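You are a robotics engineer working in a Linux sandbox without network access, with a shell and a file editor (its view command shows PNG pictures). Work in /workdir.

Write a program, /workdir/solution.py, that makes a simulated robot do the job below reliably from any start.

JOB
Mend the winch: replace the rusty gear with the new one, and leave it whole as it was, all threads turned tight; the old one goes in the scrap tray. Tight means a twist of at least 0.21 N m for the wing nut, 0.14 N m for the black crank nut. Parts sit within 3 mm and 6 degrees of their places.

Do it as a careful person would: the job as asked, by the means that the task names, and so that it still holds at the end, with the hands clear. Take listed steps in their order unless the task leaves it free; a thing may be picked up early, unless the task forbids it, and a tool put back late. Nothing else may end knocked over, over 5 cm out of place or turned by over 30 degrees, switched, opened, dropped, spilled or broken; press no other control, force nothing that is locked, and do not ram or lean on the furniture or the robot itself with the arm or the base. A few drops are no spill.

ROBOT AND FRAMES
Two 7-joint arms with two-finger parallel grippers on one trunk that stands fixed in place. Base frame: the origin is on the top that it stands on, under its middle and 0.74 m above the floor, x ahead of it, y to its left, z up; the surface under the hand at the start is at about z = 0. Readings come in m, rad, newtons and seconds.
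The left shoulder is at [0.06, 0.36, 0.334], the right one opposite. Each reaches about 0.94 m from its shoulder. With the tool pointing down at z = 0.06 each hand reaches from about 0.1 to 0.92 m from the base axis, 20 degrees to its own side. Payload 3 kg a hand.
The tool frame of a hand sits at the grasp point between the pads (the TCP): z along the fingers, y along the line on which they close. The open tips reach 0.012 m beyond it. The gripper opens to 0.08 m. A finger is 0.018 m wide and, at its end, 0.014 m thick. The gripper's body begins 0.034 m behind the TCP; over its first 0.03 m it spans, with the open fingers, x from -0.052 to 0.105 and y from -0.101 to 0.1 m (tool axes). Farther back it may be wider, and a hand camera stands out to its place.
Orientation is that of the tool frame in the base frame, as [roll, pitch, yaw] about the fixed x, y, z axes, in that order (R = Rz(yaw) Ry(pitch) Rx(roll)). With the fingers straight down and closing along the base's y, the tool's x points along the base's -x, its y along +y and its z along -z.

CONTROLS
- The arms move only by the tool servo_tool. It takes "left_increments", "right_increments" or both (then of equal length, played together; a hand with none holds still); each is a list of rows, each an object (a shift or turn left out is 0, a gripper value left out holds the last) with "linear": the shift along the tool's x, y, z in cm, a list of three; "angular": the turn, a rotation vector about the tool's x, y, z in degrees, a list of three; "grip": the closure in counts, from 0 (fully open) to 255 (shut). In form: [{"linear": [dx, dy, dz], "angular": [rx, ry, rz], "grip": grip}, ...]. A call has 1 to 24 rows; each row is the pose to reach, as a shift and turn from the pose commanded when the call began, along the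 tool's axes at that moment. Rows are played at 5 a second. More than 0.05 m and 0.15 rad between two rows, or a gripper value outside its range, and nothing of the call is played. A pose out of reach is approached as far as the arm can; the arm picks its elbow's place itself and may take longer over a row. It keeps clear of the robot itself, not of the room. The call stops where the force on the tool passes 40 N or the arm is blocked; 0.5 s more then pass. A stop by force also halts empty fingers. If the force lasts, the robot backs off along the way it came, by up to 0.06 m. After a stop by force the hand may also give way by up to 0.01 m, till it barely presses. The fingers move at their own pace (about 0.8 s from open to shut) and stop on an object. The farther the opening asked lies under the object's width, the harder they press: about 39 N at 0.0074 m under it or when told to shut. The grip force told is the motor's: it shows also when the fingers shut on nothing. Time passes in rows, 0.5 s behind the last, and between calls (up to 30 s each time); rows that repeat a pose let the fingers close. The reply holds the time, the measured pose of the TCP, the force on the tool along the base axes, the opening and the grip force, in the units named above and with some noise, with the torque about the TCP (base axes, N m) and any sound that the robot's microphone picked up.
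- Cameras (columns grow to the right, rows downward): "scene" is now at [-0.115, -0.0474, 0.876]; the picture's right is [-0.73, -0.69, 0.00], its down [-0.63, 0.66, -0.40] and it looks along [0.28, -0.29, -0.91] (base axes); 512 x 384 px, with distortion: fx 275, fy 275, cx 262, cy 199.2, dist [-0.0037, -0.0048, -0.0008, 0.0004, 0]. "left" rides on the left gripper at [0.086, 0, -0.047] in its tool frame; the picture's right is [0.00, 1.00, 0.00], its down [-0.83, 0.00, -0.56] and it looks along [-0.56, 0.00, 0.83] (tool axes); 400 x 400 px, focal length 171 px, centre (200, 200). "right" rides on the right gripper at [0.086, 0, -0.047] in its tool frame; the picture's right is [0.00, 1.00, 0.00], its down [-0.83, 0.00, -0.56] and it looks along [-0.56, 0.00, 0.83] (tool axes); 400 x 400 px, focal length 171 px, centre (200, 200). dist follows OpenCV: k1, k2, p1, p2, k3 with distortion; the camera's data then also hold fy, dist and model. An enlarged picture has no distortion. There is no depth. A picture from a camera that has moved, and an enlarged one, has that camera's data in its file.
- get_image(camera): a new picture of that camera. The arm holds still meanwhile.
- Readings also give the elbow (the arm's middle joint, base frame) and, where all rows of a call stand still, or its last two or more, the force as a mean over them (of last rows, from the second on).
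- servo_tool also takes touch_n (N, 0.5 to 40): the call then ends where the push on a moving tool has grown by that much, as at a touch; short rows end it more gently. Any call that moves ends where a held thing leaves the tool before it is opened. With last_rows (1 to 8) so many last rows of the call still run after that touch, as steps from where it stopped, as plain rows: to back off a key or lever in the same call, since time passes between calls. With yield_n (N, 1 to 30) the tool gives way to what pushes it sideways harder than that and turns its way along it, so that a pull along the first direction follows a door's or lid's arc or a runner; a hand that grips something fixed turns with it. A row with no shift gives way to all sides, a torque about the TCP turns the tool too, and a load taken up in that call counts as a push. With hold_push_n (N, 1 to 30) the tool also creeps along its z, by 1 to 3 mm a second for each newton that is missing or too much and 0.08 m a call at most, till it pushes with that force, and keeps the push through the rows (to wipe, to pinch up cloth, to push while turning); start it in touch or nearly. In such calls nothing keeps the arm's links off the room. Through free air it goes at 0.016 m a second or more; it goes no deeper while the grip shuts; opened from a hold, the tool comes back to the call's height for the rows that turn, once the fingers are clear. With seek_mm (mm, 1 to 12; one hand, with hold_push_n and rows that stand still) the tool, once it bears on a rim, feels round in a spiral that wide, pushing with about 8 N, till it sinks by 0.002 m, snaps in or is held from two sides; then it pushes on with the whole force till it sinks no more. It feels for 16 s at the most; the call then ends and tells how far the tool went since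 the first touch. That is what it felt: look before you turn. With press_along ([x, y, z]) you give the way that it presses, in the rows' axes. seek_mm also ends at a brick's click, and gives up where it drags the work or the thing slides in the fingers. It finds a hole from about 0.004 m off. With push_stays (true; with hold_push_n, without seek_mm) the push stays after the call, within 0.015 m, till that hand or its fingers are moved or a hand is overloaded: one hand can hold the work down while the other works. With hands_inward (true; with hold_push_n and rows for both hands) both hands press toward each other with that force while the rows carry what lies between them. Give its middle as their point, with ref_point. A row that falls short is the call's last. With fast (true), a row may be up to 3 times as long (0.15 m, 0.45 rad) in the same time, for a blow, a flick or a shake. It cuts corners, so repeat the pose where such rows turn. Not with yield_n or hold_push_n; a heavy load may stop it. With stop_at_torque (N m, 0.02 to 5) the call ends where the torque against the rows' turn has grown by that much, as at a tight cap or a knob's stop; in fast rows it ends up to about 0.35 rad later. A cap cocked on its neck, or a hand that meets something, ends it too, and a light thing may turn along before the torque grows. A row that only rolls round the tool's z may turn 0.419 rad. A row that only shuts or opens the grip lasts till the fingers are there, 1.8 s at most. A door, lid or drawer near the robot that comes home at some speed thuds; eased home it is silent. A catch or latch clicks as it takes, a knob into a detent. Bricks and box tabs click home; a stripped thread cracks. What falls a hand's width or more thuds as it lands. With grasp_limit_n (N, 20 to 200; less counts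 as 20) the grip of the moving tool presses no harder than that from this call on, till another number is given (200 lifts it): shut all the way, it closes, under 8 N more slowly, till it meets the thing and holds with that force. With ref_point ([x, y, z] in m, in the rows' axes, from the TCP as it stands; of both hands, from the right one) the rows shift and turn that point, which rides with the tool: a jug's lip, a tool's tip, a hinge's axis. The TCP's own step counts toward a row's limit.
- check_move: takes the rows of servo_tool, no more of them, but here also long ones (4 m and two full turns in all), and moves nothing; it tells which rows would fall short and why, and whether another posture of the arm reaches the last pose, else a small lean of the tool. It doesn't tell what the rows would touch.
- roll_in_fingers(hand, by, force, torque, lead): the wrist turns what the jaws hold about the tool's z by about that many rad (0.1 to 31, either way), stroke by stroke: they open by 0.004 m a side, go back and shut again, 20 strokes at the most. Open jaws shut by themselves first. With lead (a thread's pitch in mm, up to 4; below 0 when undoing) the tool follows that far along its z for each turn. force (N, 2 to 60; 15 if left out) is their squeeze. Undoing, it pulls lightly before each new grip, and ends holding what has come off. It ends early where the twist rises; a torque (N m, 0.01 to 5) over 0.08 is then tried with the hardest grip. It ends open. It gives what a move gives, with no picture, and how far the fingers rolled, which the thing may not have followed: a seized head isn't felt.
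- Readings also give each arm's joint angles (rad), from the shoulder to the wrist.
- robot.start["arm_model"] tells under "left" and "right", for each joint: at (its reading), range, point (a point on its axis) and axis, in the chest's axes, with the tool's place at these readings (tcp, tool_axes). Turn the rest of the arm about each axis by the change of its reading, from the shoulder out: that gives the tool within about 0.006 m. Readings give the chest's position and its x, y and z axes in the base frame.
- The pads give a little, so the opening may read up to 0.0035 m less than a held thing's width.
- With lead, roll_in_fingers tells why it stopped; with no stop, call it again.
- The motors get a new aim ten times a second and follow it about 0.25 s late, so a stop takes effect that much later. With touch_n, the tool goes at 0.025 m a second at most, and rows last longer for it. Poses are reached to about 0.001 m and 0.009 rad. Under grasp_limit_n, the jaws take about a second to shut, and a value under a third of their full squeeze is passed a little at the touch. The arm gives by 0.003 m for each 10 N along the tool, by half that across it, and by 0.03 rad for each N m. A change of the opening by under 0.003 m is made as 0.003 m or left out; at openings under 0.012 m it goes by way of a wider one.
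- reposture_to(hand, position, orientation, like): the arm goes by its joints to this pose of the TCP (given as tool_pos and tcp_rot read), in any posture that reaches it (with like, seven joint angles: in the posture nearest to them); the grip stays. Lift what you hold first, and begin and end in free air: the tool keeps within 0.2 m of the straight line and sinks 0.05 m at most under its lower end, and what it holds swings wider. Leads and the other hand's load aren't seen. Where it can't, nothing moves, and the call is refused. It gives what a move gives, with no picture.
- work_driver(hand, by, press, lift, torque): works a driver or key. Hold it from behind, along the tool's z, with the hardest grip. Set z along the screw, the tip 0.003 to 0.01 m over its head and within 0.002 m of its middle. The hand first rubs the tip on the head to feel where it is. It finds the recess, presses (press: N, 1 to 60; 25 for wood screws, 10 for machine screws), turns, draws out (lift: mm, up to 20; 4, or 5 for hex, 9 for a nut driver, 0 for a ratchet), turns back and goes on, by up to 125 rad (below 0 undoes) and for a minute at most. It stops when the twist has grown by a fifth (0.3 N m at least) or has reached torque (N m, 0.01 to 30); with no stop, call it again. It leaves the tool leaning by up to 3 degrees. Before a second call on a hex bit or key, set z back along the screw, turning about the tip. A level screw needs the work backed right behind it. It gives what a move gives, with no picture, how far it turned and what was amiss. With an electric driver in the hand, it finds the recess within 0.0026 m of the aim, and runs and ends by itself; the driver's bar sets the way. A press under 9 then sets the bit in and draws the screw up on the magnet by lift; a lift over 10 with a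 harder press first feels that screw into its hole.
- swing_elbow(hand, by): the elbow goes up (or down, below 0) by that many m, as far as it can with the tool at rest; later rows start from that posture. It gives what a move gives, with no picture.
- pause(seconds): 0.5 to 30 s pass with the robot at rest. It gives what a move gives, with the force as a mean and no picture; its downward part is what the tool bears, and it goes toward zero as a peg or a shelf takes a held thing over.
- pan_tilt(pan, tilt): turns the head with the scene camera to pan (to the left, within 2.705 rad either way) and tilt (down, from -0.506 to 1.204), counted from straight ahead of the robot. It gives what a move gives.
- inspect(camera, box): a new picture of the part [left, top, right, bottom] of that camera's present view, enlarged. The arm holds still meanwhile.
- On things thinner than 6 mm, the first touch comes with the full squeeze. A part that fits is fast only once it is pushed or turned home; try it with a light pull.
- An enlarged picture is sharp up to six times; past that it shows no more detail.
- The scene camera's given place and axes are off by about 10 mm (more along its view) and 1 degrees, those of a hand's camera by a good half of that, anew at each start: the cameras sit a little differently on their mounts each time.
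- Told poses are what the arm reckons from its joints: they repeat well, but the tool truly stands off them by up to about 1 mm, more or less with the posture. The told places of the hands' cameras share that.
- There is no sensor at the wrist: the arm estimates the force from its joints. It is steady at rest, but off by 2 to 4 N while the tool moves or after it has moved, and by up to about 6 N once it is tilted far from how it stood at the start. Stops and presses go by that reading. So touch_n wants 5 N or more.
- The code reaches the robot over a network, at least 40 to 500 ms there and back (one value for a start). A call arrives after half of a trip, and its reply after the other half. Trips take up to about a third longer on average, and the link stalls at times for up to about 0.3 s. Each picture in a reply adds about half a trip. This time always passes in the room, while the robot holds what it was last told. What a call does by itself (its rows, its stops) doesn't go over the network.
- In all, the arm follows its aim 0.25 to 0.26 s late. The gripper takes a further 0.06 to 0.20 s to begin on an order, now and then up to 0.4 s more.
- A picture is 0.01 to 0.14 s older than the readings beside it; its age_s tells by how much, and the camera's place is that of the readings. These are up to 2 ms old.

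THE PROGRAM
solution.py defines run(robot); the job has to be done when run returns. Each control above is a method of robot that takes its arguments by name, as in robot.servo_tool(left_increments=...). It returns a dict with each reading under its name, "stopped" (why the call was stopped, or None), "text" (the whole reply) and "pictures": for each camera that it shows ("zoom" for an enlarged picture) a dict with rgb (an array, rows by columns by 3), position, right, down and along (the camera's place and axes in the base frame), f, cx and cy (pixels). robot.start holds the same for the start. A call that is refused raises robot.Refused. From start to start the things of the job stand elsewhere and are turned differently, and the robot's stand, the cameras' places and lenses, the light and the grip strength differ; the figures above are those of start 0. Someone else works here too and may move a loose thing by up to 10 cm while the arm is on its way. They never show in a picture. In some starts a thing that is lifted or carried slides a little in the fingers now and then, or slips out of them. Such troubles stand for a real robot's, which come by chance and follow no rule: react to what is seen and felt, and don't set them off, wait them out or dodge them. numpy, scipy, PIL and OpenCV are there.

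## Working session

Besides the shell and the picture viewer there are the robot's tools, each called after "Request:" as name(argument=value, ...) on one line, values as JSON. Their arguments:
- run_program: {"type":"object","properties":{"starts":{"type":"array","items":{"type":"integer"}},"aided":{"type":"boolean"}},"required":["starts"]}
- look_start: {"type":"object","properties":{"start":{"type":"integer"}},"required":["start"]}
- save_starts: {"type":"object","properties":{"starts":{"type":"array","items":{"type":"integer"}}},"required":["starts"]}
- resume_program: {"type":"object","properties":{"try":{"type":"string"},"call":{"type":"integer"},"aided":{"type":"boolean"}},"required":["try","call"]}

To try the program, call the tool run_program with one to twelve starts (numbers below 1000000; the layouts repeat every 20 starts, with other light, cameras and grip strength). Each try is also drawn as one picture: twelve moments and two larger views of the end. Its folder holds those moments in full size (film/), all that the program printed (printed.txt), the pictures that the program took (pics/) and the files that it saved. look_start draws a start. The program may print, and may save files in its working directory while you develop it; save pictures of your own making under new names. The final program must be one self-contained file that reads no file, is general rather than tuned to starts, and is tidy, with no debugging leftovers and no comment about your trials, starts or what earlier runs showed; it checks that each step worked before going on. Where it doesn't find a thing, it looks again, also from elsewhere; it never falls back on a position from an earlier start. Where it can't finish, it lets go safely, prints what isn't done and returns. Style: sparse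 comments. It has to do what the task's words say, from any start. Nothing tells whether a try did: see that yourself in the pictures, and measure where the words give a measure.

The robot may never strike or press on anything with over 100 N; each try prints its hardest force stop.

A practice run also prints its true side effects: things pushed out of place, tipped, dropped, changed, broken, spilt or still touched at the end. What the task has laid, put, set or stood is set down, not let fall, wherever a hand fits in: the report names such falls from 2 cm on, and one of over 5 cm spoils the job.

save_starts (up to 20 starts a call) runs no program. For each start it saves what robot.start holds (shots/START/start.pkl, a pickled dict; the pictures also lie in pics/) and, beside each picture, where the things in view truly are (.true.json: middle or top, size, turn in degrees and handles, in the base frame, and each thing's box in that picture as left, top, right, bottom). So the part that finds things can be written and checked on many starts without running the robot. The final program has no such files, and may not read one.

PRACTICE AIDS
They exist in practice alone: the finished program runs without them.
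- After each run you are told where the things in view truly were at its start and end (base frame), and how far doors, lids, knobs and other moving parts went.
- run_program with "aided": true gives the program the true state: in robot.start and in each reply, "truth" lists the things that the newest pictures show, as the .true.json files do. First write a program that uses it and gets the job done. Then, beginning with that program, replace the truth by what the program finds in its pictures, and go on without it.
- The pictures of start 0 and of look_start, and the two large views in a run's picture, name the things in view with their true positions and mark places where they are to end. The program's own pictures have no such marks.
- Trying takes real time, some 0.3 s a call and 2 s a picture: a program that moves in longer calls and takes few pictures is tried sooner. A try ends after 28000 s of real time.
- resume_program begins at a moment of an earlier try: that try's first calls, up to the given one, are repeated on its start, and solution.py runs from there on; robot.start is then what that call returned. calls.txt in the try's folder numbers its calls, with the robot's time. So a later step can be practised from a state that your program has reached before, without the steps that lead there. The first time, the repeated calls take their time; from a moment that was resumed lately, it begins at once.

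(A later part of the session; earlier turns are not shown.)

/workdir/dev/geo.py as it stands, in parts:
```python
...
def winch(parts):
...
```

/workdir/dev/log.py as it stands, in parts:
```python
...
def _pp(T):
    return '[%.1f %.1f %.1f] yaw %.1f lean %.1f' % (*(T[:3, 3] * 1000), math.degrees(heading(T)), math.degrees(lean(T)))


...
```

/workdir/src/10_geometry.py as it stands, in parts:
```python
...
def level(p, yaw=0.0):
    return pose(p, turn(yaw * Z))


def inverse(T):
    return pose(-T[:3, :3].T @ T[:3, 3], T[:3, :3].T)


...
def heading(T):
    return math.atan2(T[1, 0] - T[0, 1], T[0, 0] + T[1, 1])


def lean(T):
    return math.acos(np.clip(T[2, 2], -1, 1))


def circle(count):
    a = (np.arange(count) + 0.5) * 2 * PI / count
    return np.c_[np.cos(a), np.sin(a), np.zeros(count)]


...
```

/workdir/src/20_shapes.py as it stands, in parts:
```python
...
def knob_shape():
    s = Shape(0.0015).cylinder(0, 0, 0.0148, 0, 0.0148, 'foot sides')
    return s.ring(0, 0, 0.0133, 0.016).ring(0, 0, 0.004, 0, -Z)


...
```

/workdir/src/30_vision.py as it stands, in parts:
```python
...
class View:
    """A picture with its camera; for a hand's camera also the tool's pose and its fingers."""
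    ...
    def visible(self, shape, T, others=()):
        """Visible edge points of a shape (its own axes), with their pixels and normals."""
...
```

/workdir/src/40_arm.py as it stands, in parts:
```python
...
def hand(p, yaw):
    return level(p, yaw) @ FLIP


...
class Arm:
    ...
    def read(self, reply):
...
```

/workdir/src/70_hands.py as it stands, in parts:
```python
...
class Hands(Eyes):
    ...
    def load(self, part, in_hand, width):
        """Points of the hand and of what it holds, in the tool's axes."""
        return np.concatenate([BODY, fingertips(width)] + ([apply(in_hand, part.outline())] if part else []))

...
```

```bash
cd /workdir; ls runs/020_start12 runs/020_start12/pics | head -80; cut -c1-230 runs/020_start12/log.txt
```

```text
runs/020_start12:
calls.txt
film
film.png
job01.bin
job02.bin
job03.bin
job04.bin
job05.bin
job06.bin
log.txt
pics
printed.txt
solution.py

runs/020_start12/pics:
000_left.json
000_left.png
000_right.json
000_right.png
000_scene.json
000_scene.png
006_right.json
006_right.png
009_right.json
009_right.png
011_right.json
011_right.png
016_left.json
016_left.png
019_left.json
019_left.png
021_left.json
021_left.png
026_zoom.json
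026_zoom.png
028_zoom.json
028_zoom.png
032_zoom.json
032_zoom.png
078_zoom.json
078_zoom.png
088_zoom.json
088_zoom.png
095_zoom.json
095_zoom.png
104_zoom.json
104_zoom.png
== step 1 survey after call 0
  #1 servo_tool right=2 t1 [405.4 -321.3 329.9] yaw -0.0 lean 0.1 f[-0.  0. -0.] tq -0.17 w 80.0 q3 0.05 q7 0.08
  #2 servo_tool right=5 t3 [396.2 -411.3 329.7] yaw 36.5 lean 0.2 f[-0.  3. -0.] tq -0.14 w 80.0 q3 -0.22 q7 -0.66
  #3 servo_tool left_=12 t6 [395.5 410.9 330.1] yaw -36.5 lean 0.3 f[1. 0. 0.] tq 0.07 w 80.0 q3 -0.30 q7 -0.61
  #4 servo_tool right=13 t9 [396.1 -410.7 329.7] yaw -57.4 lean 0.1 f[-1.  1. -0.] tq -0.14 w 80.0 q3 0.11 q7 0.79
  #5 get_image camer=right
        T winch frame [0.239, 0.015, 0.055] y-75.0 t0 z0.0
        T new gear [0.397, -0.225, 0.044] y94.0 t0 z0.0
        T winch cover plate [0.239, 0.015, 0.06] y-75.0 t0 z0.054
        T winch crank [0.281, -0.004, 0.106] y-75.0 t2 z0.08
        T black crank nut [0.247, -0.013, 0.108] y-75.0 t0 z0.1
        T scrap tray [0.342, -0.468, 0.018] y-58.0 t0 z0.0
  #6 servo_tool right=20 t14 [310.7 -101.4 329.6] yaw 90.2 lean 0.1 f[ 0. -1.  1.] tq -0.08 w 80.0 q3 0.11 q7 -0.83
  #7 get_image camer=right
        T wing nut [0.22, 0.088, 0.067] y-75.0 t0 z0.058 & [0.259, -0.059, 0.067] y-75.0 t0 z0.058
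        T rusty gear [0.247, -0.013, 0.056] y-75.0 t0 z0.012
  #8 servo_tool right=19 t18 [303.8 -611.6 329.7] yaw 74.6 lean 0.2 f[-1.  1.  2.] tq -0.20 w 80.0 q3 -0.70 q7 -1.65
  #9 get_image camer=right
  #10 servo_tool right=11 t21 [303.8 -611.7 329.4] yaw -1.1 lean 0.1 f[-1.  2.  1.] tq -0.26 w 80.0 q3 -0.47 q7 -0.50
  #11 swing_elbow hand=right by=0.2 t23 [304.5 -611.3 330.0] yaw -0.8 lean 0.0 f[-1.  1.  2.] tq -0.18 w 80.0 q3 -0.08 q7 -0.74
  #12 servo_tool left_=13 t26 [395.6 411.0 330.1] yaw 57.5 lean 0.4 f[ 0. -1. -2.] tq -0.02 w 80.0 q3 0.02 q7 0.85
  #13 get_image camer=left
  #14 servo_tool left_=20 t30 [310.9 101.6 330.6] yaw -90.0 lean 0.1 f[ 1.  0. -1.] tq -0.02 w 80.0 q3 0.03 q7 -0.79
  #15 get_image camer=left
  #16 servo_tool left_=11 t34 [395.6 411.3 330.4] yaw -74.4 lean 0.4 f[ 1. -2. -1.] tq -0.19 w 80.0 q3 -0.45 q7 -1.17
  #17 get_image camer=left
        T wing nut [0.22, 0.088, 0.067] y-75.0 t0 z0.058
  #18 servo_tool left_=6 t35 [396.2 410.8 330.4] yaw -36.3 lean 0.1 f[ 0. -1. -1.] tq -0.12 w 80.0 q3 -0.33 q7 -0.59
     match n3034 [240.6 12.7 -2.7] yaw -74.8 lean 0.0 q 0.57 (3.8s)
     match n3034 [239.7 7.0 0.4] yaw -73.9 lean 0.0 q 0.47 (3.7s)
     match n3034 [503.6 -234.8 -0.4] yaw -84.2 lean 0.0 q 0.27 (3.7s)
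     match n228 [396.6 -229.4 -0.1] yaw 31.7 lean 0.0 q 0.59 (0.2s)
     match n438 [346.1 -466.6 -0.9] yaw 123.4 lean 0.0 q 0.50 (0.4s)
== step 2 make_room after call 18
== step 3 calibrate after call 18
  #19 servo_tool right=24 t53 [246.4 -45.1 156.3] yaw 57.5 lean 0.1 f[-2. -2.  0.] tq -0.04 w 40.0 q3 0.78 q7 -0.21
  #20 servo_tool right=2 t54 [240.5 13.4 156.6] yaw 57.5 lean 0.1 f[-2.  0.  2.] tq -0.10 w 40.0 q3 0.89 q7 0.02
  #21 inspect camer=right box=[59, 47, 357, 345]
        T wing nut [0.22, 0.088, 0.067] y-75.0 t0 z0.058 & [0.259, -0.059, 0.067] y-75.0 t0 z0.058
  #22 servo_tool right=14 t57 [240.9 13.2 156.4] yaw 160.8 lean 0.1 f[-1.  1.  0.] tq -0.18 w 40.0 q3 0.71 q7 -1.76
  #23 inspect camer=right box=[53, 36, 362, 345]
     match n3034 [241.0 11.6 -1.2] yaw -75.2 lean 0.3 q 0.76 (0.3s)
   > trace_fitted  crank
     match n440 [247.2 -14.4 81.5] yaw -75.3 lean 0.7 q 0.76 (0.1s)
   > trace_fitted  wing nut
     match n298 [219.7 87.0 56.4] yaw -74.9 lean 0.0 q 0.83 (0.1s)
   > trace_fitted  wing nut
     match n298 [259.4 -59.7 56.7] yaw -75.2 lean 0.3 q 0.82 (0.1s)
== step 4 take_off black nut after call 23
   > grasp right black nut 
  #24 servo_tool right=20 t62 [247.0 -14.9 141.6] yaw 14.9 lean 0.1 f[-2.  3.  2.] tq -0.18 w 40.0 q3 0.92 q7 0.68
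  #25 swing_elbow hand=right by=0.2 t63 [246.9 -14.7 141.6] yaw 15.1 lean 0.1 f[-2.  4.  1.] tq -0.19 w 40.0 q3 0.91 q7 0.67
  #26 inspect camer=right box=[111, 90, 369, 348]
     match n3034 [239.7 14.0 -1.4] yaw -74.9 lean 0.2 q 0.79 (0.4s)
   > trace_fitted  black nut
     match n132 [246.8 -13.7 98.8] yaw -75.1 lean 0.2 q 0.75 (0.0s)
  #27 servo_tool right=1 t65 [247.0 -13.6 141.3] yaw 15.1 lean 0.7 f[-2.  3.  1.] tq -0.22 w 40.0 q3 0.92 q7 0.69
  #28 servo_tool right=6 touch=8 t66 [246.5 -13.2 112.2] yaw 15.2 lean 0.7 f[-1.  1.  2.] tq -0.12 w 40.0 q3 0.92 q7 0.91
  #29 servo_tool right=1 t67 [246.5 -13.3 112.2] yaw 15.2 lean 0.6 f[-1. -0.  2.] tq -0.12 w 29.5 q3 0.92 q7 0.91
  #30 servo_tool right=1 t68 [246.6 -13.3 112.2] yaw 15.2 lean 0.3 f[-1.  2.  1.] tq -0.09 w 29.5 q3 0.92 q7 0.89
  #31 servo_tool right=24 t74 [246.2 -14.1 112.9] yaw -171.5 lean 0.1 f[ -2.   8. -11.] tq -0.29 w 29.5 q3 1.24 q7 -2.08
  #32 servo_tool right=14 t78 [246.6 -14.0 112.9] yaw 16.4 lean 0.3 f[-2.  1.  2.] tq -0.08 w 28.8 q3 0.90 q7 0.85
  #33 servo_tool right=10 t80 [246.0 -14.4 113.6] yaw -163.3 lean 0.1 f[  1.   6. -12.] tq -0.17 w 28.8 q3 1.23 q7 -2.25
  #34 servo_tool right=14 t84 [247.0 -14.0 113.4] yaw 16.4 lean 0.1 f[ 0. -2.  2.] tq -0.01 w 28.8 q3 0.90 q7 0.84
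  #35 servo_tool right=10 t87 [246.0 -14.4 114.1] yaw -163.2 lean 0.1 f[ -1.   5. -12.] tq -0.24 w 28.8 q3 1.25 q7 -2.26
  #36 servo_tool right=14 t91 [247.3 -14.2 113.9] yaw 16.4 lean 0.3 f[0. 1. 2.] tq -0.08 w 29.1 q3 0.92 q7 0.85
  #37 servo_tool right=10 t94 [245.4 -14.5 114.6] yaw -163.2 lean 0.1 f[  1.   5. -12.] tq 0.00 w 29.1 q3 1.24 q7 -2.28
  #38 servo_tool right=14 t98 [246.8 -14.1 114.7] yaw 16.6 lean 0.4 f[-0.  0.  2.] tq 0.00 w 29.1 q3 0.93 q7 0.84
  #39 servo_tool right=10 t100 [246.1 -14.5 115.3] yaw -163.1 lean 0.1 f[ -1.   4. -10.] tq -0.19 w 29.1 q3 1.20 q7 -2.30
  #40 servo_tool right=14 t104 [247.2 -14.4 115.3] yaw 16.5 lean 0.2 f[ 1. -2.  1.] tq -0.15 w 29.1 q3 0.94 q7 0.83
  #41 servo_tool right=10 t107 [246.2 -14.6 115.9] yaw -163.2 lean 0.1 f[-4.  2. -8.] tq -0.02 w 29.1 q3 1.02 q7 -2.33
  #42 servo_tool right=14 t111 [247.8 -14.2 116.2] yaw 16.5 lean 0.2 f[-2. -1.  0.] tq -0.10 w 29.1 q3 0.86 q7 0.81
  #43 servo_tool right=10 t113 [245.6 -14.9 116.9] yaw -163.1 lean 0.2 f[-2.  1. -8.] tq -0.16 w 29.1 q3 0.90 q7 -2.34
  #44 servo_tool right=14 t117 [247.2 -14.6 116.5] yaw 16.6 lean 0.3 f[ 0. -1.  1.] tq 0.01 w 29.1 q3 0.79 q7 0.81
  #45 servo_tool right=10 t120 [246.2 -14.8 117.2] yaw -163.3 lean 0.1 f[-3.  2. -6.] tq -0.18 w 29.1 q3 0.82 q7 -2.35
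  #46 servo_tool right=14 t124 [247.3 -14.3 117.2] yaw 16.4 lean 0.4 f[ 0. -1.  1.] tq -0.10 w 29.1 q3 0.74 q7 0.80
  #47 servo_tool right=10 t126 [245.9 -15.0 117.9] yaw -163.0 lean 0.1 f[-4.  2. -3.] tq -0.02 w 29.1 q3 0.76 q7 -2.36
  #48 servo_tool right=14 t130 [247.8 -14.4 117.9] yaw 16.5 lean 0.2 f[ 0. -0.  1.] tq 0.01 w 29.1 q3 0.70 q7 0.79
  #49 servo_tool right=10 t133 [245.7 -14.9 118.4] yaw -163.3 lean 0.1 f[-4. -0. -5.] tq -0.14 w 29.1 q3 0.71 q7 -2.36
  #50 servo_tool right=14 t137 [247.7 -14.5 118.5] yaw 16.4 lean 0.4 f[ 0. -1.  2.] tq -0.07 w 29.1 q3 0.66 q7 0.80
  #51 servo_tool right=10 t139 [246.2 -15.2 118.9] yaw -163.2 lean 0.1 f[-5.  0. -3.] tq -0.11 w 29.1 q3 0.67 q7 -2.37
  #52 servo_tool right=14 t144 [247.5 -14.8 118.6] yaw 16.4 lean 0.3 f[-0. -1.  2.] tq -0.01 w 29.5 q3 0.64 q7 0.80
  #53 servo_tool right=10 t146 [246.3 -15.2 119.4] yaw -163.4 lean 0.1 f[-3. -5. -3.] tq -0.12 w 29.5 q3 0.64 q7 -2.37
  #54 servo_tool right=14 t150 [247.1 -15.0 118.7] yaw 16.4 lean 0.3 f[-0. -4.  1.] tq -0.20 w 29.5 q3 0.62 q7 0.79
  #55 servo_tool right=10 t153 [247.0 -13.2 122.5] yaw -163.4 lean 0.2 f[-1. -1. -0.] tq -0.22 w 29.5 q3 0.61 q7 -2.37
  #56 servo_tool right=2 touch=7 t154 [246.8 -13.6 128.1] yaw -163.5 lean 0.2 f[-2. -0.  0.] tq -0.36 w 29.5 q3 0.62 q7 -2.39
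   > lift right black nut
  #57 servo_tool right=3 touch=12 t155 [247.3 -13.3 139.8] yaw -163.5 lean 0.2 f[-0.  1. -1.] tq -0.31 w 29.5 q3 0.61 q7 -2.43
   > choose black nut   
     plan ('right', '[0.0 0.0 13.5] yaw 0.0 lean 0.0', '[370.0 -60.0 0.0] yaw 150.0 lean 0.0')
   > set_down right 
  #58 servo_tool right=8 t158 [369.5 -60.1 97.9] yaw 150.0 lean 0.1 f[-1.  1.  0.] tq -0.15 w 29.5 q3 0.51 q7 -1.68
  #59 inspect camer=right box=[157, 215, 256, 314]
        T winch frame [0.239, 0.013, 0.055] y-75.0 t0 z0.0
        T winch cover plate [0.239, 0.013, 0.06] y-75.0 t0 z0.054
        T winch crank [0.231, 0.017, 0.105] y26.0 t4 z0.078
        T wing nut [0.22, 0.086, 0.067] y-75.0 t0 z0.058 & [0.259, -0.061, 0.067] y-75.0 t0 z0.058
        T black crank nut [0.37, -0.06, 0.094] y57.0 t0 z0.086
        T rusty gear [0.247, -0.015, 0.056] y26.0 t1 z0.012
   > trace_held right 
     match n132 [371.0 -61.1 86.0] yaw 150.0 lean 0.5 q 0.43 (0.1s)
     match n132 [372.2 -61.9 86.6] yaw 150.0 lean 0.5 q 0.49 (0.1s)
     hold [3.1 -0.3 11.3] yaw -0.0 lean 0.4 rv [ 0.29 -0.32 -0.  ]
  #60 servo_tool right=1 t159 [367.7 -58.1 98.9] yaw 150.0 lean 0.5 f[-1. -1. -0.] tq -0.24 w 29.5 q3 0.52 q7 -1.69
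  #61 servo_tool right=3 t160 [367.1 -58.1 20.1] yaw 150.0 lean 0.6 f[0. 0. 3.] tq -0.22 w 29.5 q3 0.27 q7 -1.46
  #62 servo_tool right=3 touch=6 t161 [366.8 -58.2 12.7] yaw 150.0 lean 0.6 f[0. 1. 2.] tq -0.17 w 29.5 q3 0.25 q7 -1.44 STOP stopped in row 3 (right hand): the force on the tool changed by as much as was asked; the commanded pose
        T black crank nut [0.367, -0.059, 0.009] y57.0 t1 z0.001
  #63 servo_tool right=1 t163 [366.9 -58.1 12.6] yaw 150.0 lean 0.6 f[-1.  2.  1.] tq -0.05 w 40.3 q3 0.25 q7 -1.44
  #64 servo_tool right=1 t163 [367.5 -59.0 42.7] yaw 150.0 lean 0.6 f[ 0.  1. -1.] tq -0.03 w 40.3 q3 0.35 q7 -1.51
== step 5 take_off crank after call 64
   > park crank  
   > choose crank    
     plan ('right', '[0.0 0.0 17.5] yaw 180.0 lean 0.0', '[390.0 40.0 0.0] yaw 30.0 lean 0.0')
   > grasp right crank 
  #65 servo_tool right=3 t165 [366.9 -59.1 105.5] yaw 150.0 lean 0.6 f[-1.  2. -1.] tq -0.05 w 40.3 q3 0.57 q7 -1.71
  #66 servo_tool right=8 t167 [247.0 -13.8 129.5] yaw 104.6 lean 0.3 f[-1.  1.  1.] tq 0.06 w 45.3 q3 0.81 q7 -0.80
  #67 swing_elbow hand=right by=0.2 t168 [246.7 -13.7 129.4] yaw 104.8 lean 0.2 f[-1.  0.  2.] tq 0.09 w 45.3 q3 0.81 q7 -0.80
        T black crank nut [0.367, -0.059, 0.008] y56.0 t0 z0.0
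  #68 inspect camer=right box=[10, 64, 277, 331]
     match n2902 [239.5 12.0 -1.5] yaw -75.0 lean 0.3 q 0.68 (0.3s)
   > trace_fitted  crank
     match n440 [246.4 -15.9 82.4] yaw -85.0 lean 0.8 q 0.38 (0.1s)
  #69 servo_tool right=2 t169 [246.9 -15.9 129.4] yaw 94.7 lean 0.3 f[0. 2. 1.] tq 0.03 w 45.3 q3 0.81 q7 -0.64
  #70 servo_tool right=6 touch=8 t171 [246.8 -16.0 99.9] yaw 94.8 lean 0.3 f[-0.  2.  2.] tq 0.07 w 45.3 q3 0.76 q7 -0.44
  #71 servo_tool right=1 t172 [246.9 -16.2 99.7] yaw 94.8 lean 0.3 f[-0.  2.  2.] tq 0.07 w 32.2 q3 0.76 q7 -0.44
   > lift right crank
  #72 servo_tool right=8 touch=12 t175 [246.4 -16.1 137.2] yaw 94.8 lean 0.2 f[-2.  2. -1.] tq -0.09 w 32.2 q3 0.81 q7 -0.68
   > set_down right 
  #73 servo_tool right=16 t178 [391.0 39.7 28.8] yaw -150.8 lean 0.1 f[-2.  0. -0.] tq -0.10 w 28.2 q3 0.61 q7 -2.21
  #74 inspect camer=right box=[0, 144, 256, 400]
        T winch crank [0.363, 0.025, 0.045] y119.0 t20 z0.005
        T wing nut [0.22, 0.086, 0.067] y-75.0 t0 z0.058
        T rusty gear [0.247, -0.016, 0.056] y26.0 t0 z0.012
   > trace_held right 
     match n440 [388.0 38.0 12.7] yaw 29.5 lean 1.7 q 0.17 (0.1s)
     match n440 [389.6 39.0 19.3] yaw 29.8 lean 30.1 q 0.20 (0.2s)
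     hold [0.2 0.0 17.3] yaw 179.8 lean 0.3 rv [  0.41   0.1  179.76]
  #75 servo_tool right=1 t180 [391.4 39.8 29.2] yaw -150.4 lean 0.4 f[-0.  0. -0.] tq -0.11 w 28.2 q3 0.62 q7 -2.23
  #76 servo_tool right=1 t180 [390.7 39.8 27.2] yaw -150.4 lean 0.4 f[0. 1. 0.] tq -0.08 w 28.2 q3 0.61 q7 -2.22
  #77 servo_tool right=4 touch=6 t181 [391.6 39.6 23.7] yaw -150.3 lean 0.4 f[-2.  1.  1.] tq -0.19 w 28.2 q3 0.61 q7 -2.22 STOP stopped in row 3 (right hand): the force on the tool changed by as much as was asked; the commanded p
        T winch crank [0.363, 0.024, 0.04] y119.0 t20 z0.0
  #78 servo_tool right=1 t182 [391.7 39.6 23.7] yaw -150.4 lean 0.4 f[-1.  2.  1.] tq -0.19 w 45.3 q3 0.61 q7 -2.22
  #79 servo_tool right=1 t183 [390.2 39.6 53.2] yaw -150.3 lean 0.4 f[-1.  1.  0.] tq -0.13 w 45.3 q3 0.68 q7 -2.26
== step 6 take_off wing nut after call 79
   > grasp right wing nut 
  #80 servo_tool right=15 t187 [258.3 -61.6 110.1] yaw 104.5 lean 0.5 f[-0.  1. -0.] tq -0.11 w 14.3 q3 0.77 q7 -0.94
  #81 swing_elbow hand=right by=0.2 t188 [258.7 -61.4 110.1] yaw 104.7 lean 0.4 f[-0.  1. -0.] tq -0.12 w 14.3 q3 0.77 q7 -0.94
        T winch crank [0.358, 0.028, 0.024] y110.0 t0 z0.0
  #82 inspect camer=right box=[108, 145, 300, 337]
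        T wing nut [0.22, 0.086, 0.067] y-75.0 t0 z0.058 & [0.259, -0.061, 0.067] y-75.0 t0 z0.058
     match n2462 [239.4 11.9 -1.7] yaw -75.0 lean 0.3 q 0.76 (0.3s)
   > trace_fitted  wing nut
     match n298 [258.8 -61.5 56.7] yaw -75.1 lean 0.4 q 0.86 (0.1s)
  #83 servo_tool right=1 t189 [258.7 -61.4 110.1] yaw 104.8 lean 0.2 f[0. 0. 0.] tq -0.06 w 14.3 q3 0.77 q7 -0.93
  #84 servo_tool right=6 touch=8 t191 [258.6 -61.5 80.3] yaw 104.8 lean 0.2 f[-2.  1.  3.] tq -0.02 w 14.3 q3 0.69 q7 -0.64 STOP stopped in row 6 (right hand): the force on the tool changed by as much as was asked; the commanded p
        T wing nut [0.22, 0.086, 0.067] y-75.0 t0 z0.058 & [0.259, -0.061, 0.068] y-75.0 t0 z0.058
  #85 servo_tool right=1 t192 [258.6 -61.5 80.5] yaw 104.7 lean 0.2 f[-2. -1.  4.] tq -0.16 w 2.8 q3 0.69 q7 -0.64
  #86 servo_tool right=1 t193 [258.6 -61.5 80.5] yaw 104.7 lean 0.2 f[-1.  1.  2.] tq -0.04 w 2.8 q3 0.69 q7 -0.64
  #87 servo_tool right=13 t196 [257.1 -61.9 80.7] yaw -168.5 lean 0.2 f[-3.  5. -6.] tq 0.01 w 2.8 q3 0.93 q7 -2.04
  #88 servo_tool right=14 t197 [259.0 -61.5 80.7] yaw -168.4 lean 0.3 f[-1.  2.  2.] tq -0.07 w 13.6 q3 0.92 q7 -2.03 STOP stopped in row 2 (right hand): the force on the tool passed its limit at 57 N (the readings are from after 
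        T winch frame [0.238, 0.012, 0.055] y-76.0 t0 z0.0
        T winch cover plate [0.238, 0.012, 0.06] y-76.0 t0 z0.054
        T wing nut [0.22, 0.086, 0.067] y-76.0 t0 z0.058 & [0.256, -0.062, 0.068] y12.0 t0 z0.058
        T rusty gear [0.245, -0.017, 0.056] y25.0 t0 z0.012
```

```bash
cd /workdir; head -30 runs/020_start12/calls.txt; wc -l runs/020_start12/calls.txt; tail -5 runs/020_start12/calls.txt; cat runs/020_start12/printed.txt
```

```text
1 1.0 s servo_tool
2 2.7 s servo_tool
3 5.6 s servo_tool
4 8.8 s servo_tool
5 8.8 s get_image
6 13.5 s servo_tool
7 13.6 s get_image
8 18.4 s servo_tool
9 18.5 s get_image
10 21.3 s servo_tool
11 22.6 s swing_elbow
12 25.8 s servo_tool
13 25.8 s get_image
14 30.4 s servo_tool
15 30.5 s get_image
16 33.6 s servo_tool
17 33.6 s get_image
18 35.4 s servo_tool
19 52.8 s servo_tool
20 53.7 s servo_tool
21 53.8 s inspect
22 57.1 s servo_tool
23 57.2 s inspect
24 62.5 s servo_tool
25 63.4 s swing_elbow
26 63.5 s inspect
27 64.7 s servo_tool
28 66.4 s servo_tool
29 67.4 s servo_tool
30 68.1 s servo_tool
88 runs/020_start12/calls.txt
84 191.1 s servo_tool
85 192.1 s servo_tool
86 192.8 s servo_tool
87 196.0 s servo_tool
88 197.2 s servo_tool
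Not done: the fingers missed the wing nut
steps 6
```

View /workdir/runs/020_start12/film.png

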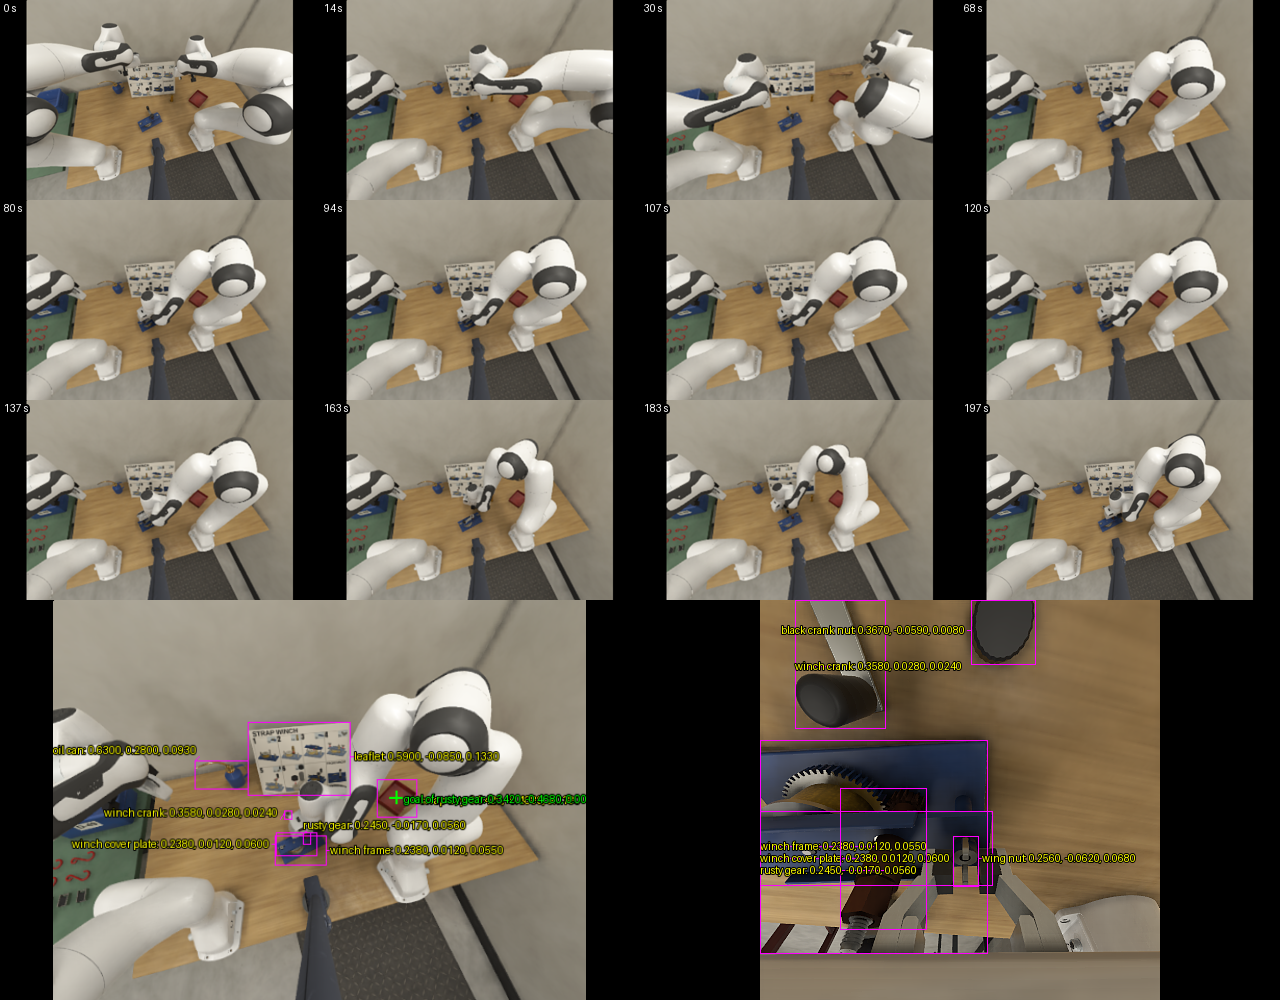

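```bash
cd /workdir; ls runs/020_start12/film; cat dev/base.py | head -170; ls runs/00[89]_start5 runs/010_start5
```

```text
00_0s.png
01_14s.png
02_30s.png
03_68s.png
04_80s.png
05_94s.png
06_107s.png
07_120s.png
08_137s.png
09_163s.png
10_183s.png
11_197s.png
import math
import numpy as np
import cv2
from scipy.spatial.transform import Rotation as Rot
np.set_printoptions(precision=3, suppress=True, linewidth=200)
Z = np.array([0, 0, 1.0])
PI = math.pi


def wrap(a, period=2 * PI):
    return (a + period / 2) % period - period / 2


def down(yaw):
    c, s = math.cos(yaw), math.sin(yaw)
    return np.array([[-c, -s, 0], [-s, c, 0], [0, 0, -1.0]])


def cnt(w):
    return int(round(np.clip(255 * (1 - w / 0.08), 0, 255)))


class Arm:
    def __init__(self, robot, side):
        self.robot, self.side = robot, side
        self.sign = 1 if side == 'right' else -1
        self.sh = np.array([0.06, -0.36 * self.sign])
        self.take(robot.start if side + '_tool_pos' in robot.start else robot.pause(seconds=0.5))
        self.sync()

    def az(self, p):
        return math.atan2(p[1] - self.sh[1], p[0] - self.sh[0])

    def mid(self, p):
        return self.az(p) + self.sign * PI / 4

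    def take(self, r):
        s = self.side
        self.last = r
        if s + '_tool_pos' in r:
            self.mp = np.array(r[s + '_tool_pos'], float)
            self.mR = Rot.from_euler('xyz', r[s + '_tcp_rot']).as_matrix()
            self.f = np.array(r[s + '_ft_force'], float)
            self.t = np.array(r[s + '_wrist_torque'], float)
            self.w = r[s + '_width']
            self.q = np.array(r[s + '_joint angles'])
            g = self.az(self.mp) - self.sign * self.q[6]
            self.myaw = g + wrap(math.atan2(-self.mR[1, 0], -self.mR[0, 0]) - g)
        return r

    def sync(self):
        self.p, self.yaw, self.R = self.mp.copy(), self.myaw, self.mR.copy()

    def play(self, poses, **kw):
        """poses: (p, yaw, grip)"""
        rows = []
        for p, yaw, g in poses:
            Rn = down(yaw)
            rv = Rot.from_matrix((self.R @ Rot.from_rotvec([0, 0, self.yaw - yaw]).as_matrix()).T @ Rn).as_rotvec()
            if abs(self.yaw - yaw) < 3:
                rv = Rot.from_matrix(self.R.T @ Rn).as_rotvec()
            else:
                rv = np.array([0, 0, self.yaw - yaw])
            row = dict(linear=[float(v) for v in self.R.T @ (p - self.p) * 100], angular=[float(v) for v in np.degrees(rv)])
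            if g is not None:
                row['grip'] = g
            rows.append(row)
        r = self.take(self.robot.servo_tool(**{self.side + '_increments': rows}, **kw))
        if r['stopped']:
            self.sync()
        else:
            self.p, self.yaw = np.array(poses[-1][0]), poses[-1][1]
            self.R = down(self.yaw)
        return r

    def go(self, p=None, yaw=None, grip=None, step=0.04, turn=0.14, hold=0, **kw):
        p = self.p if p is None else np.array(p, float)
        yaw = self.yaw if yaw is None else yaw
        n = max(1, math.ceil(np.linalg.norm(p - self.p) / step), math.ceil(abs(yaw - self.yaw) / turn))
        poses = [(self.p + (p - self.p) * k / n, self.yaw + (yaw - self.yaw) * k / n, grip) for k in range(1, n + 1)]
        poses += [poses[-1]] * hold
        for i in range(0, len(poses), 20):
            r = self.play(poses[i:i + 20], **kw)
            if r['stopped']:
                return r
        return r

    def settle(self, p=None, yaw=None):
        p = self.p.copy() if p is None else p
        yaw = self.yaw if yaw is None else yaw
        self.sync()
        return self.go(p, yaw)

    def jaw(self, g, **kw):
        r = self.take(self.robot.servo_tool(**{self.side + '_increments': [dict(grip=g)]}, **kw))
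        if r['stopped']:
            self.sync()
        return r

    def rest(self, s=0.5):
        return self.take(self.robot.pause(seconds=s))

    def zoom(self, P, mag):
        Rc = self.mR @ np.array([[0, 1, 0], [-0.8277, 0, -0.5612], [-0.5612, 0, 0.8277]]).T
        c = Rc.T @ (np.array(P) - self.mp - self.mR @ np.array([0.086, 0, -0.047]))
        u, v = 200 + 170.7 * c[0] / c[2], 200 + 170.7 * c[1] / c[2]
        h = 200 / mag
        u, v = np.clip(u, h, 400 - h), np.clip(v, h, 400 - h)
        return self.robot.inspect(camera=self.side, box=[int(u - h), int(v - h), int(u + h), int(v + h)])

    def say(self, tag, r=None):
        r = r or self.last
        known = ('left', 'right', 'chest', 'head', 'clock', 'stopped')
        extra = [l for l in r['text'].split('\n') if not l.startswith(known)]
        print(tag, 't', r.get('clock'), 'p', np.round(self.mp * 1000, 1), 'e', np.round((self.mp - self.p) * 1000, 1), 'yaw %.1f e %.2f' % (math.degrees(self.myaw), math.degrees(self.myaw - self.yaw)),
              'f', self.f, 'tq', self.t, 'w', self.w, 'q3 %.2f q7 %.2f' % (self.q[2], self.q[6]), (r['stopped'] or '')[:200], extra or '')
        return r


def tr(r, *names):
    print('     ', '; '.join('%s %s %s %s %s' % (t['name'], t.get('centre'), t['yaw'], t.get('tilt'), t.get('foot_top_z')) for t in r.get('truth', []) if any(n in t['name'] for n in names)))


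def twist(A, opening):
    A.rest(0.5); a = A.t[2]; ya = A.myaw
    A.jaw(cnt(opening))
    A.rest(0.5); b = A.t[2]; yb = A.myaw
    return round(float(a - b), 2), round(math.degrees(yb - ya), 2)


def put(A, spot, z, opening, yaw=None, high=0.16):
    A.go(np.r_[A.p[:2], max(A.p[2], high)])
    A.go(np.r_[spot[:2], A.p[2]], yaw)
    A.go(spot + (z + 0.01) * Z)
    A.say('set', A.go(spot + (z - 0.006) * Z, step=0.004, touch_n=6))
    A.say('open', A.jaw(cnt(opening)))
    A.go(spot + (z + 0.05) * Z)


def arc(p, a, b, g=None):
    n = max(1, math.ceil(abs(b - a) / 0.4))
    return [(p, a + (b - a) * k / n, g) for k in range(1, n + 1)]


def thing(A, name, near=None):
    ts = [t for t in A.last['truth'] if t['name'] == name]
    if near is not None:
        ts.sort(key=lambda t: np.linalg.norm(np.array(t['centre'])[:2] - near[:2]))
    return np.array(ts[0]['centre']) * [1, 1, 0], math.radians(ts[0]['yaw'])


def over(A, xy, yaw, grip=None, high=0.16):
    if A.p[2] < high - 0.001:
        A.go(np.r_[A.p[:2], high])
    p = np.r_[xy[:2], high]
    A.go(p, yaw, grip=grip)
    A.settle(p, yaw)


def pick_yaw(A, p, y, period, centre=0.0):
    m = A.mid(p) + centre
    return m + wrap(y - m, period)
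runs/008_start5:
calls.txt
film
film.png
pics
printed.txt
solution.py

runs/009_start5:
calls.txt
film
film.png
printed.txt
solution.py

runs/010_start5:
calls.txt
film
film.png
pics
printed.txt
solution.py
```

```bash
cd /workdir; cat dev/lib.py dev/geo.py dev/mont.py; python3 -c "
import pickle
s=pickle.load(open('shots/0/start.pkl','rb'))
for k in ('left','right'): print(k, s['arm_model'][k]['range'])
"; cd runs/020_start12/pics; python3 /workdir/dev/mont.py /tmp/m.png 3 1 032_zoom.png 078_zoom.png 088_zoom.png 095_zoom.png 104_zoom.png 026_zoom.png; cat 078_zoom.json
```

```text
import glob,json,sys,os
for _f in sorted(glob.glob('/workdir/src/[1-4]*.py')):
    exec(compile(open(_f).read(),_f,'exec'),globals())
np.set_printoptions(precision=4,suppress=True,linewidth=200)
def loadpic(f):
    f=f.replace('.png','').replace('.json','')
    if not f.startswith('/'): f='/workdir/'+f
    p=json.load(open(f+'.json')); p={k:(np.array(v) if isinstance(v,list) else v) for k,v in p.items()}
    p['rgb']=cv2.imread(f+'.png')[:,:,::-1].copy(); p['name']=f
    return p
def sheet(ims,cols,out):
    h=max(i.shape[0] for i in ims); w=max(i.shape[1] for i in ims)
    M=np.zeros((h*((len(ims)+cols-1)//cols),w*cols,3),np.uint8)
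    for k,i in enumerate(ims): M[(k//cols)*h:(k//cols)*h+i.shape[0],(k%cols)*w:(k%cols)*w+i.shape[1]]=i
    cv2.imwrite(out,M[:,:,::-1])
from lib import *
TOLD=pose([0.086,0,-0.047],Rotation.from_matrix(np.array([[0,1,0],[-0.8277,0,-0.5612],[-0.5612,0,0.8277]]).T).as_matrix())
def draw(v,items,sc=2,col=(0,255,0)):
    im=cv2.resize(v.rgb,None,fx=sc,fy=sc,interpolation=cv2.INTER_CUBIC)
    im=(255*(im/255.)**0.75).astype(np.uint8)
    for k,(s,T) in enumerate(items):
        _,uv,n=v.visible(s,T,[o for j,o in enumerate(items) if j!=k])
        for u in uv: cv2.circle(im,(int((u[0]*sc-.5)*16),int((u[1]*sc-.5)*16)),12,col,-1,cv2.LINE_AA,4)
    return im
def winch(parts):
    s=frame_shape()
    if 'g' in parts: s.add(gear_shape(),pose([SPINDLE,0,0.012]))
    if 'p' in parts: s.add(plate_shape(),pose([0,0,0.054]))
    if 'w' in parts:
        for x in (-1,1): s.add(wing_shape(),pose([x*STUD,0,0.058]))
    if 'c' in parts: s.add(crank_shape(),pose([SPINDLE,0,0.084],turn([-0.04,0,0])))
    if 'k' in parts: s.add(knob_shape(),pose([SPINDLE,0,0.1]))
    return s
from scipy.optimize import least_squares
def nudge(T,x): return pose(T[:3,3]+x[:3],turn(x[3:])@T[:3,:3])
def measure(obs,poses,mount,g,free,free_poses,fix_mount=False,reaches=(4,3,2,1.5,1.5),verbose=True,sig=0.002):
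    """obs: list of (view, builder(g)->shape, key or 'tool'); poses: dict key->T"""
    keys=list(free_poses); g0=dict(g)
    for reach in reaches:
        data=[]
        for v,build,key in obs:
            s=build(g); T=v.tool if key=='tool' else poses[key]
            pts,uv,n=v.visible(s,T)
            off,c=v.edges(uv,n,reach*max(1,v.f/500))
            ok=c>0.06
            pts,uv,n,off,c=pts[ok],uv[ok],n[ok],off[ok],c[ok]
            eye=apply(inverse(T),v.camera()[:3,3])
            def allpts(s):
                hid=s.hides; s.hides=lambda p,e: np.zeros(len(p),bool)
                a=s.seen_from(eye)[0]; s.hides=hid; return a
            from scipy.spatial import cKDTree
            D=[]
            for k in free:
                h=dict(g); h[k]+=2e-6
                q=allpts(build(h)); d,i=cKDTree(q).query(pts)
                D.append(np.where(d[:,None]<1e-5,(q[i]-pts)/2e-6,0))
            data.append((v,key,pts,uv+off[:,None]*n,n,np.array(D).reshape(len(free),len(pts),3),np.clip(c/0.2,0,1)))
        e0=mount.error.copy()
        def res(x):
            mount.error=e0+(0 if fix_mount else x[:6])
            out=[]
            for v,key,pts,e,n,D,w in data:
                T=v.tool if key=='tool' else nudge(poses[key],x[6+6*keys.index(key):][:6]) if key in keys else poses[key]
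                p=pts+np.tensordot(x[6+6*len(keys):],D,1)
                out.append(((v.project(apply(T,p))-e)*n).sum(1)*w/max(1,v.f/500))
            out.append((np.array([g[k]-g0[k] for k in free])+x[6+6*len(keys):])/sig*0.3)
            out.append(x[:6+6*len(keys)]*10)
            for i,k in enumerate(keys):
                T=nudge(poses[k],x[6+6*i:][:6])
                if free_poses[k]=='level': out+=[np.repeat(np.r_[T[:2,2]*300,T[2,3]*1500],60)]
            return np.concatenate(out)
        r=least_squares(res,np.zeros(6+6*len(keys)+len(free)),loss='cauchy',f_scale=reach/3,x_scale=1e-3,max_nfev=15)
        res(r.x)
        for i,k in enumerate(keys): poses[k]=nudge(poses[k],r.x[6+6*i:][:6])
        for k,d in zip(free,r.x[6+6*len(keys):]): g[k]+=d
        if verbose: print('reach',reach,'median',np.median(abs(r.fun)).round(3),'mount',mount.error*1000)
    print({k:round(float(g[k])*1000,2) for k in free})
    for k in keys: print(k,poses[k][:3,3]*1000,np.degrees(heading(poses[k])).round(2),'tilt',np.degrees(poses[k][:2,2]))
def rectify(v,T,a,b,px=0.00006,grid=0.002):
    """plane z=0 of T; a,b ranges along its x,y"""
    xs=np.arange(a[0],a[1],px); ys=np.arange(b[0],b[1],px)
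    P=np.stack(np.broadcast_arrays(xs[None],ys[:,None],0*xs[None]),-1)
    im=sample(v.rgb,v.project(apply(T,P))); im=(255*(im/255.)**0.6).astype(np.uint8); o=im.copy()
    for k in range(-100,100):
        x=int((k*grid-a[0])/px); y=int((k*grid-b[0])/px)
        cv2.line(o,(x,0),(x,len(ys)),(0,255,0) if k else (255,0,0),1); cv2.line(o,(0,y),(len(xs),y),(0,255,0) if k else (255,0,0),1)
    im=cv2.addWeighted(im,0.75,o,0.25,0)
    for k in range(-100,100,2):
        x=int((k*grid-a[0])/px); y=int((k*grid-b[0])/px)
        cv2.putText(im,'%g'%round(k*grid*1000),(x,12),0,0.4,(255,255,0)); cv2.putText(im,'%g'%round(k*grid*1000),(0,y),0,0.4,(255,255,0))
    return im
import sys
from PIL import Image, ImageDraw
# mont.py out cols scale files...
out, cols, sc = sys.argv[1], int(sys.argv[2]), float(sys.argv[3])
ims=[Image.open(f).convert('RGB') for f in sys.argv[4:]]
w=int(max(i.width for i in ims)*sc); h=int(max(i.height for i in ims)*sc)
rows=(len(ims)+cols-1)//cols
M=Image.new('RGB',(w*cols,h*rows))
for k,i in enumerate(ims):
    i=i.resize((int(i.width*sc),int(i.height*sc)),Image.LANCZOS)
    ImageDraw.Draw(i).text((2,2),'/'.join(sys.argv[4+k].split('/')[-3:]),fill=(255,255,0))
    M.paste(i,((k%cols)*w,(k//cols)*h))
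M.save(out)
left [[-2.86234, 2.86234], [-1.72788, 1.72788], [-2.86234, 2.86234], [0.10472, 3.03687], [-2.86234, 2.86234], [-0.57596, 3.12414], [-3.64774, 2.07694]]
right [[-2.86234, 2.86234], [-1.72788, 1.72788], [-2.86234, 2.86234], [0.10472, 3.03687], [-2.86234, 2.86234], [-0.57596, 3.12414], [-3.64774, 2.07694]]
{"position": [0.4439, -0.1036, 0.1453], "right": [-0.4994, -0.8664, -0.0009], "down": [-0.7179, 0.4133, 0.5601], "along": [-0.4849, 0.2804, -0.8284], "f": 689.7, "cx": 173.7, "cy": -60.6, "age_s": 0.036}
```

View /tmp/m.png

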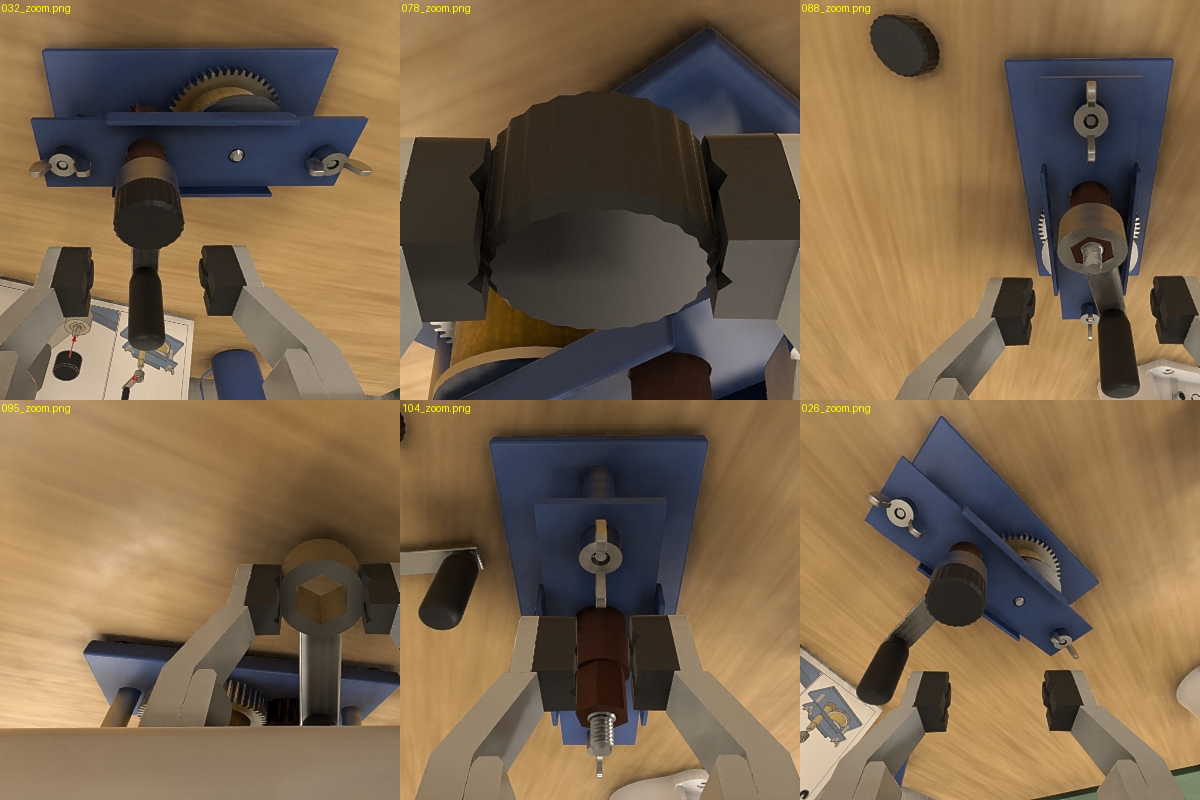

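```bash
cd /workdir; cat > dev/st.py <<'E'
import glob,json,sys,os,pickle,zlib,io
for _f in sorted(glob.glob('/workdir/src/*.py')):
    exec(compile(open(_f).read(),_f,'exec'),globals())
np.set_printoptions(precision=4,suppress=True,linewidth=200)
class _U(pickle.Unpickler):
    def persistent_load(self,n): return globals()[n]
def state(run,n):
    return _U(io.BytesIO(zlib.decompress(open('/workdir/runs/%s/job%02d.bin'%(run,n),'rb').read()))).load()
def loadpic(f):
    f=f.replace('.png','').replace('.json','')
    if not f.startswith('/'): f='/workdir/runs/'+f
    p=json.load(open(f+'.json')); p={k:(np.array(v) if isinstance(v,list) else v) for k,v in p.items()}
    p['rgb']=cv2.imread(f+'.png')[:,:,::-1].copy(); p['name']=f
    return p
def sheet(ims,cols,out='/tmp/m.png'):
    h=max(i.shape[0] for i in ims); w=max(i.shape[1] for i in ims)
    M=np.zeros((h*((len(ims)+cols-1)//cols),w*cols,3),np.uint8)
    for k,i in enumerate(ims): M[(k//cols)*h:(k//cols)*h+i.shape[0],(k%cols)*w:(k%cols)*w+i.shape[1]]=i
    cv2.imwrite(out,M[:,:,::-1])
def draw(v,items,sc=2,col=(0,255,0)):
    im=cv2.resize(v.rgb,None,fx=sc,fy=sc,interpolation=cv2.INTER_CUBIC)
    im=(255*(im/255.)**0.7).astype(np.uint8)
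    for k,(s,T) in enumerate(items):
        _,uv,n=v.visible(s,T,[o for j,o in enumerate(items) if j!=k])
        for u in uv: cv2.circle(im,(int((u[0]*sc-.5)*16),int((u[1]*sc-.5)*16)),16,col,-1,cv2.LINE_AA,4)
    return im
def pp(T): return '[%.1f %.1f %.1f] yaw %.1f lean %.1f' % (*(T[:3, 3] * 1000), math.degrees(heading(T)), math.degrees(lean(T)))
E
cat > /tmp/a.py <<'E'
import sys; sys.path.insert(0,'/workdir/dev')
from st import *
j=state('020_start12',5); m=j.arm.mount; print(m.error)
v=View(loadpic('020_start12/pics/078_zoom'),m,0.0295)
T=v.tool@inverse(hand([0,0,0.0122],0))
v2=View(loadpic('020_start12/pics/104_zoom'),m,0.0143)
sheet([draw(v,[(knob_shape(),T),(v.fingers,v.tool)]),draw(v2,[(v2.fingers,v2.tool),(j.winch.frame,level([.2394,.0119,0],math.radians(-75)))])],2)
E
python3 /tmp/a.py
```

```text
[-0.0021  0.0041  0.0001 -0.0072 -0.0043  0.0041]
```

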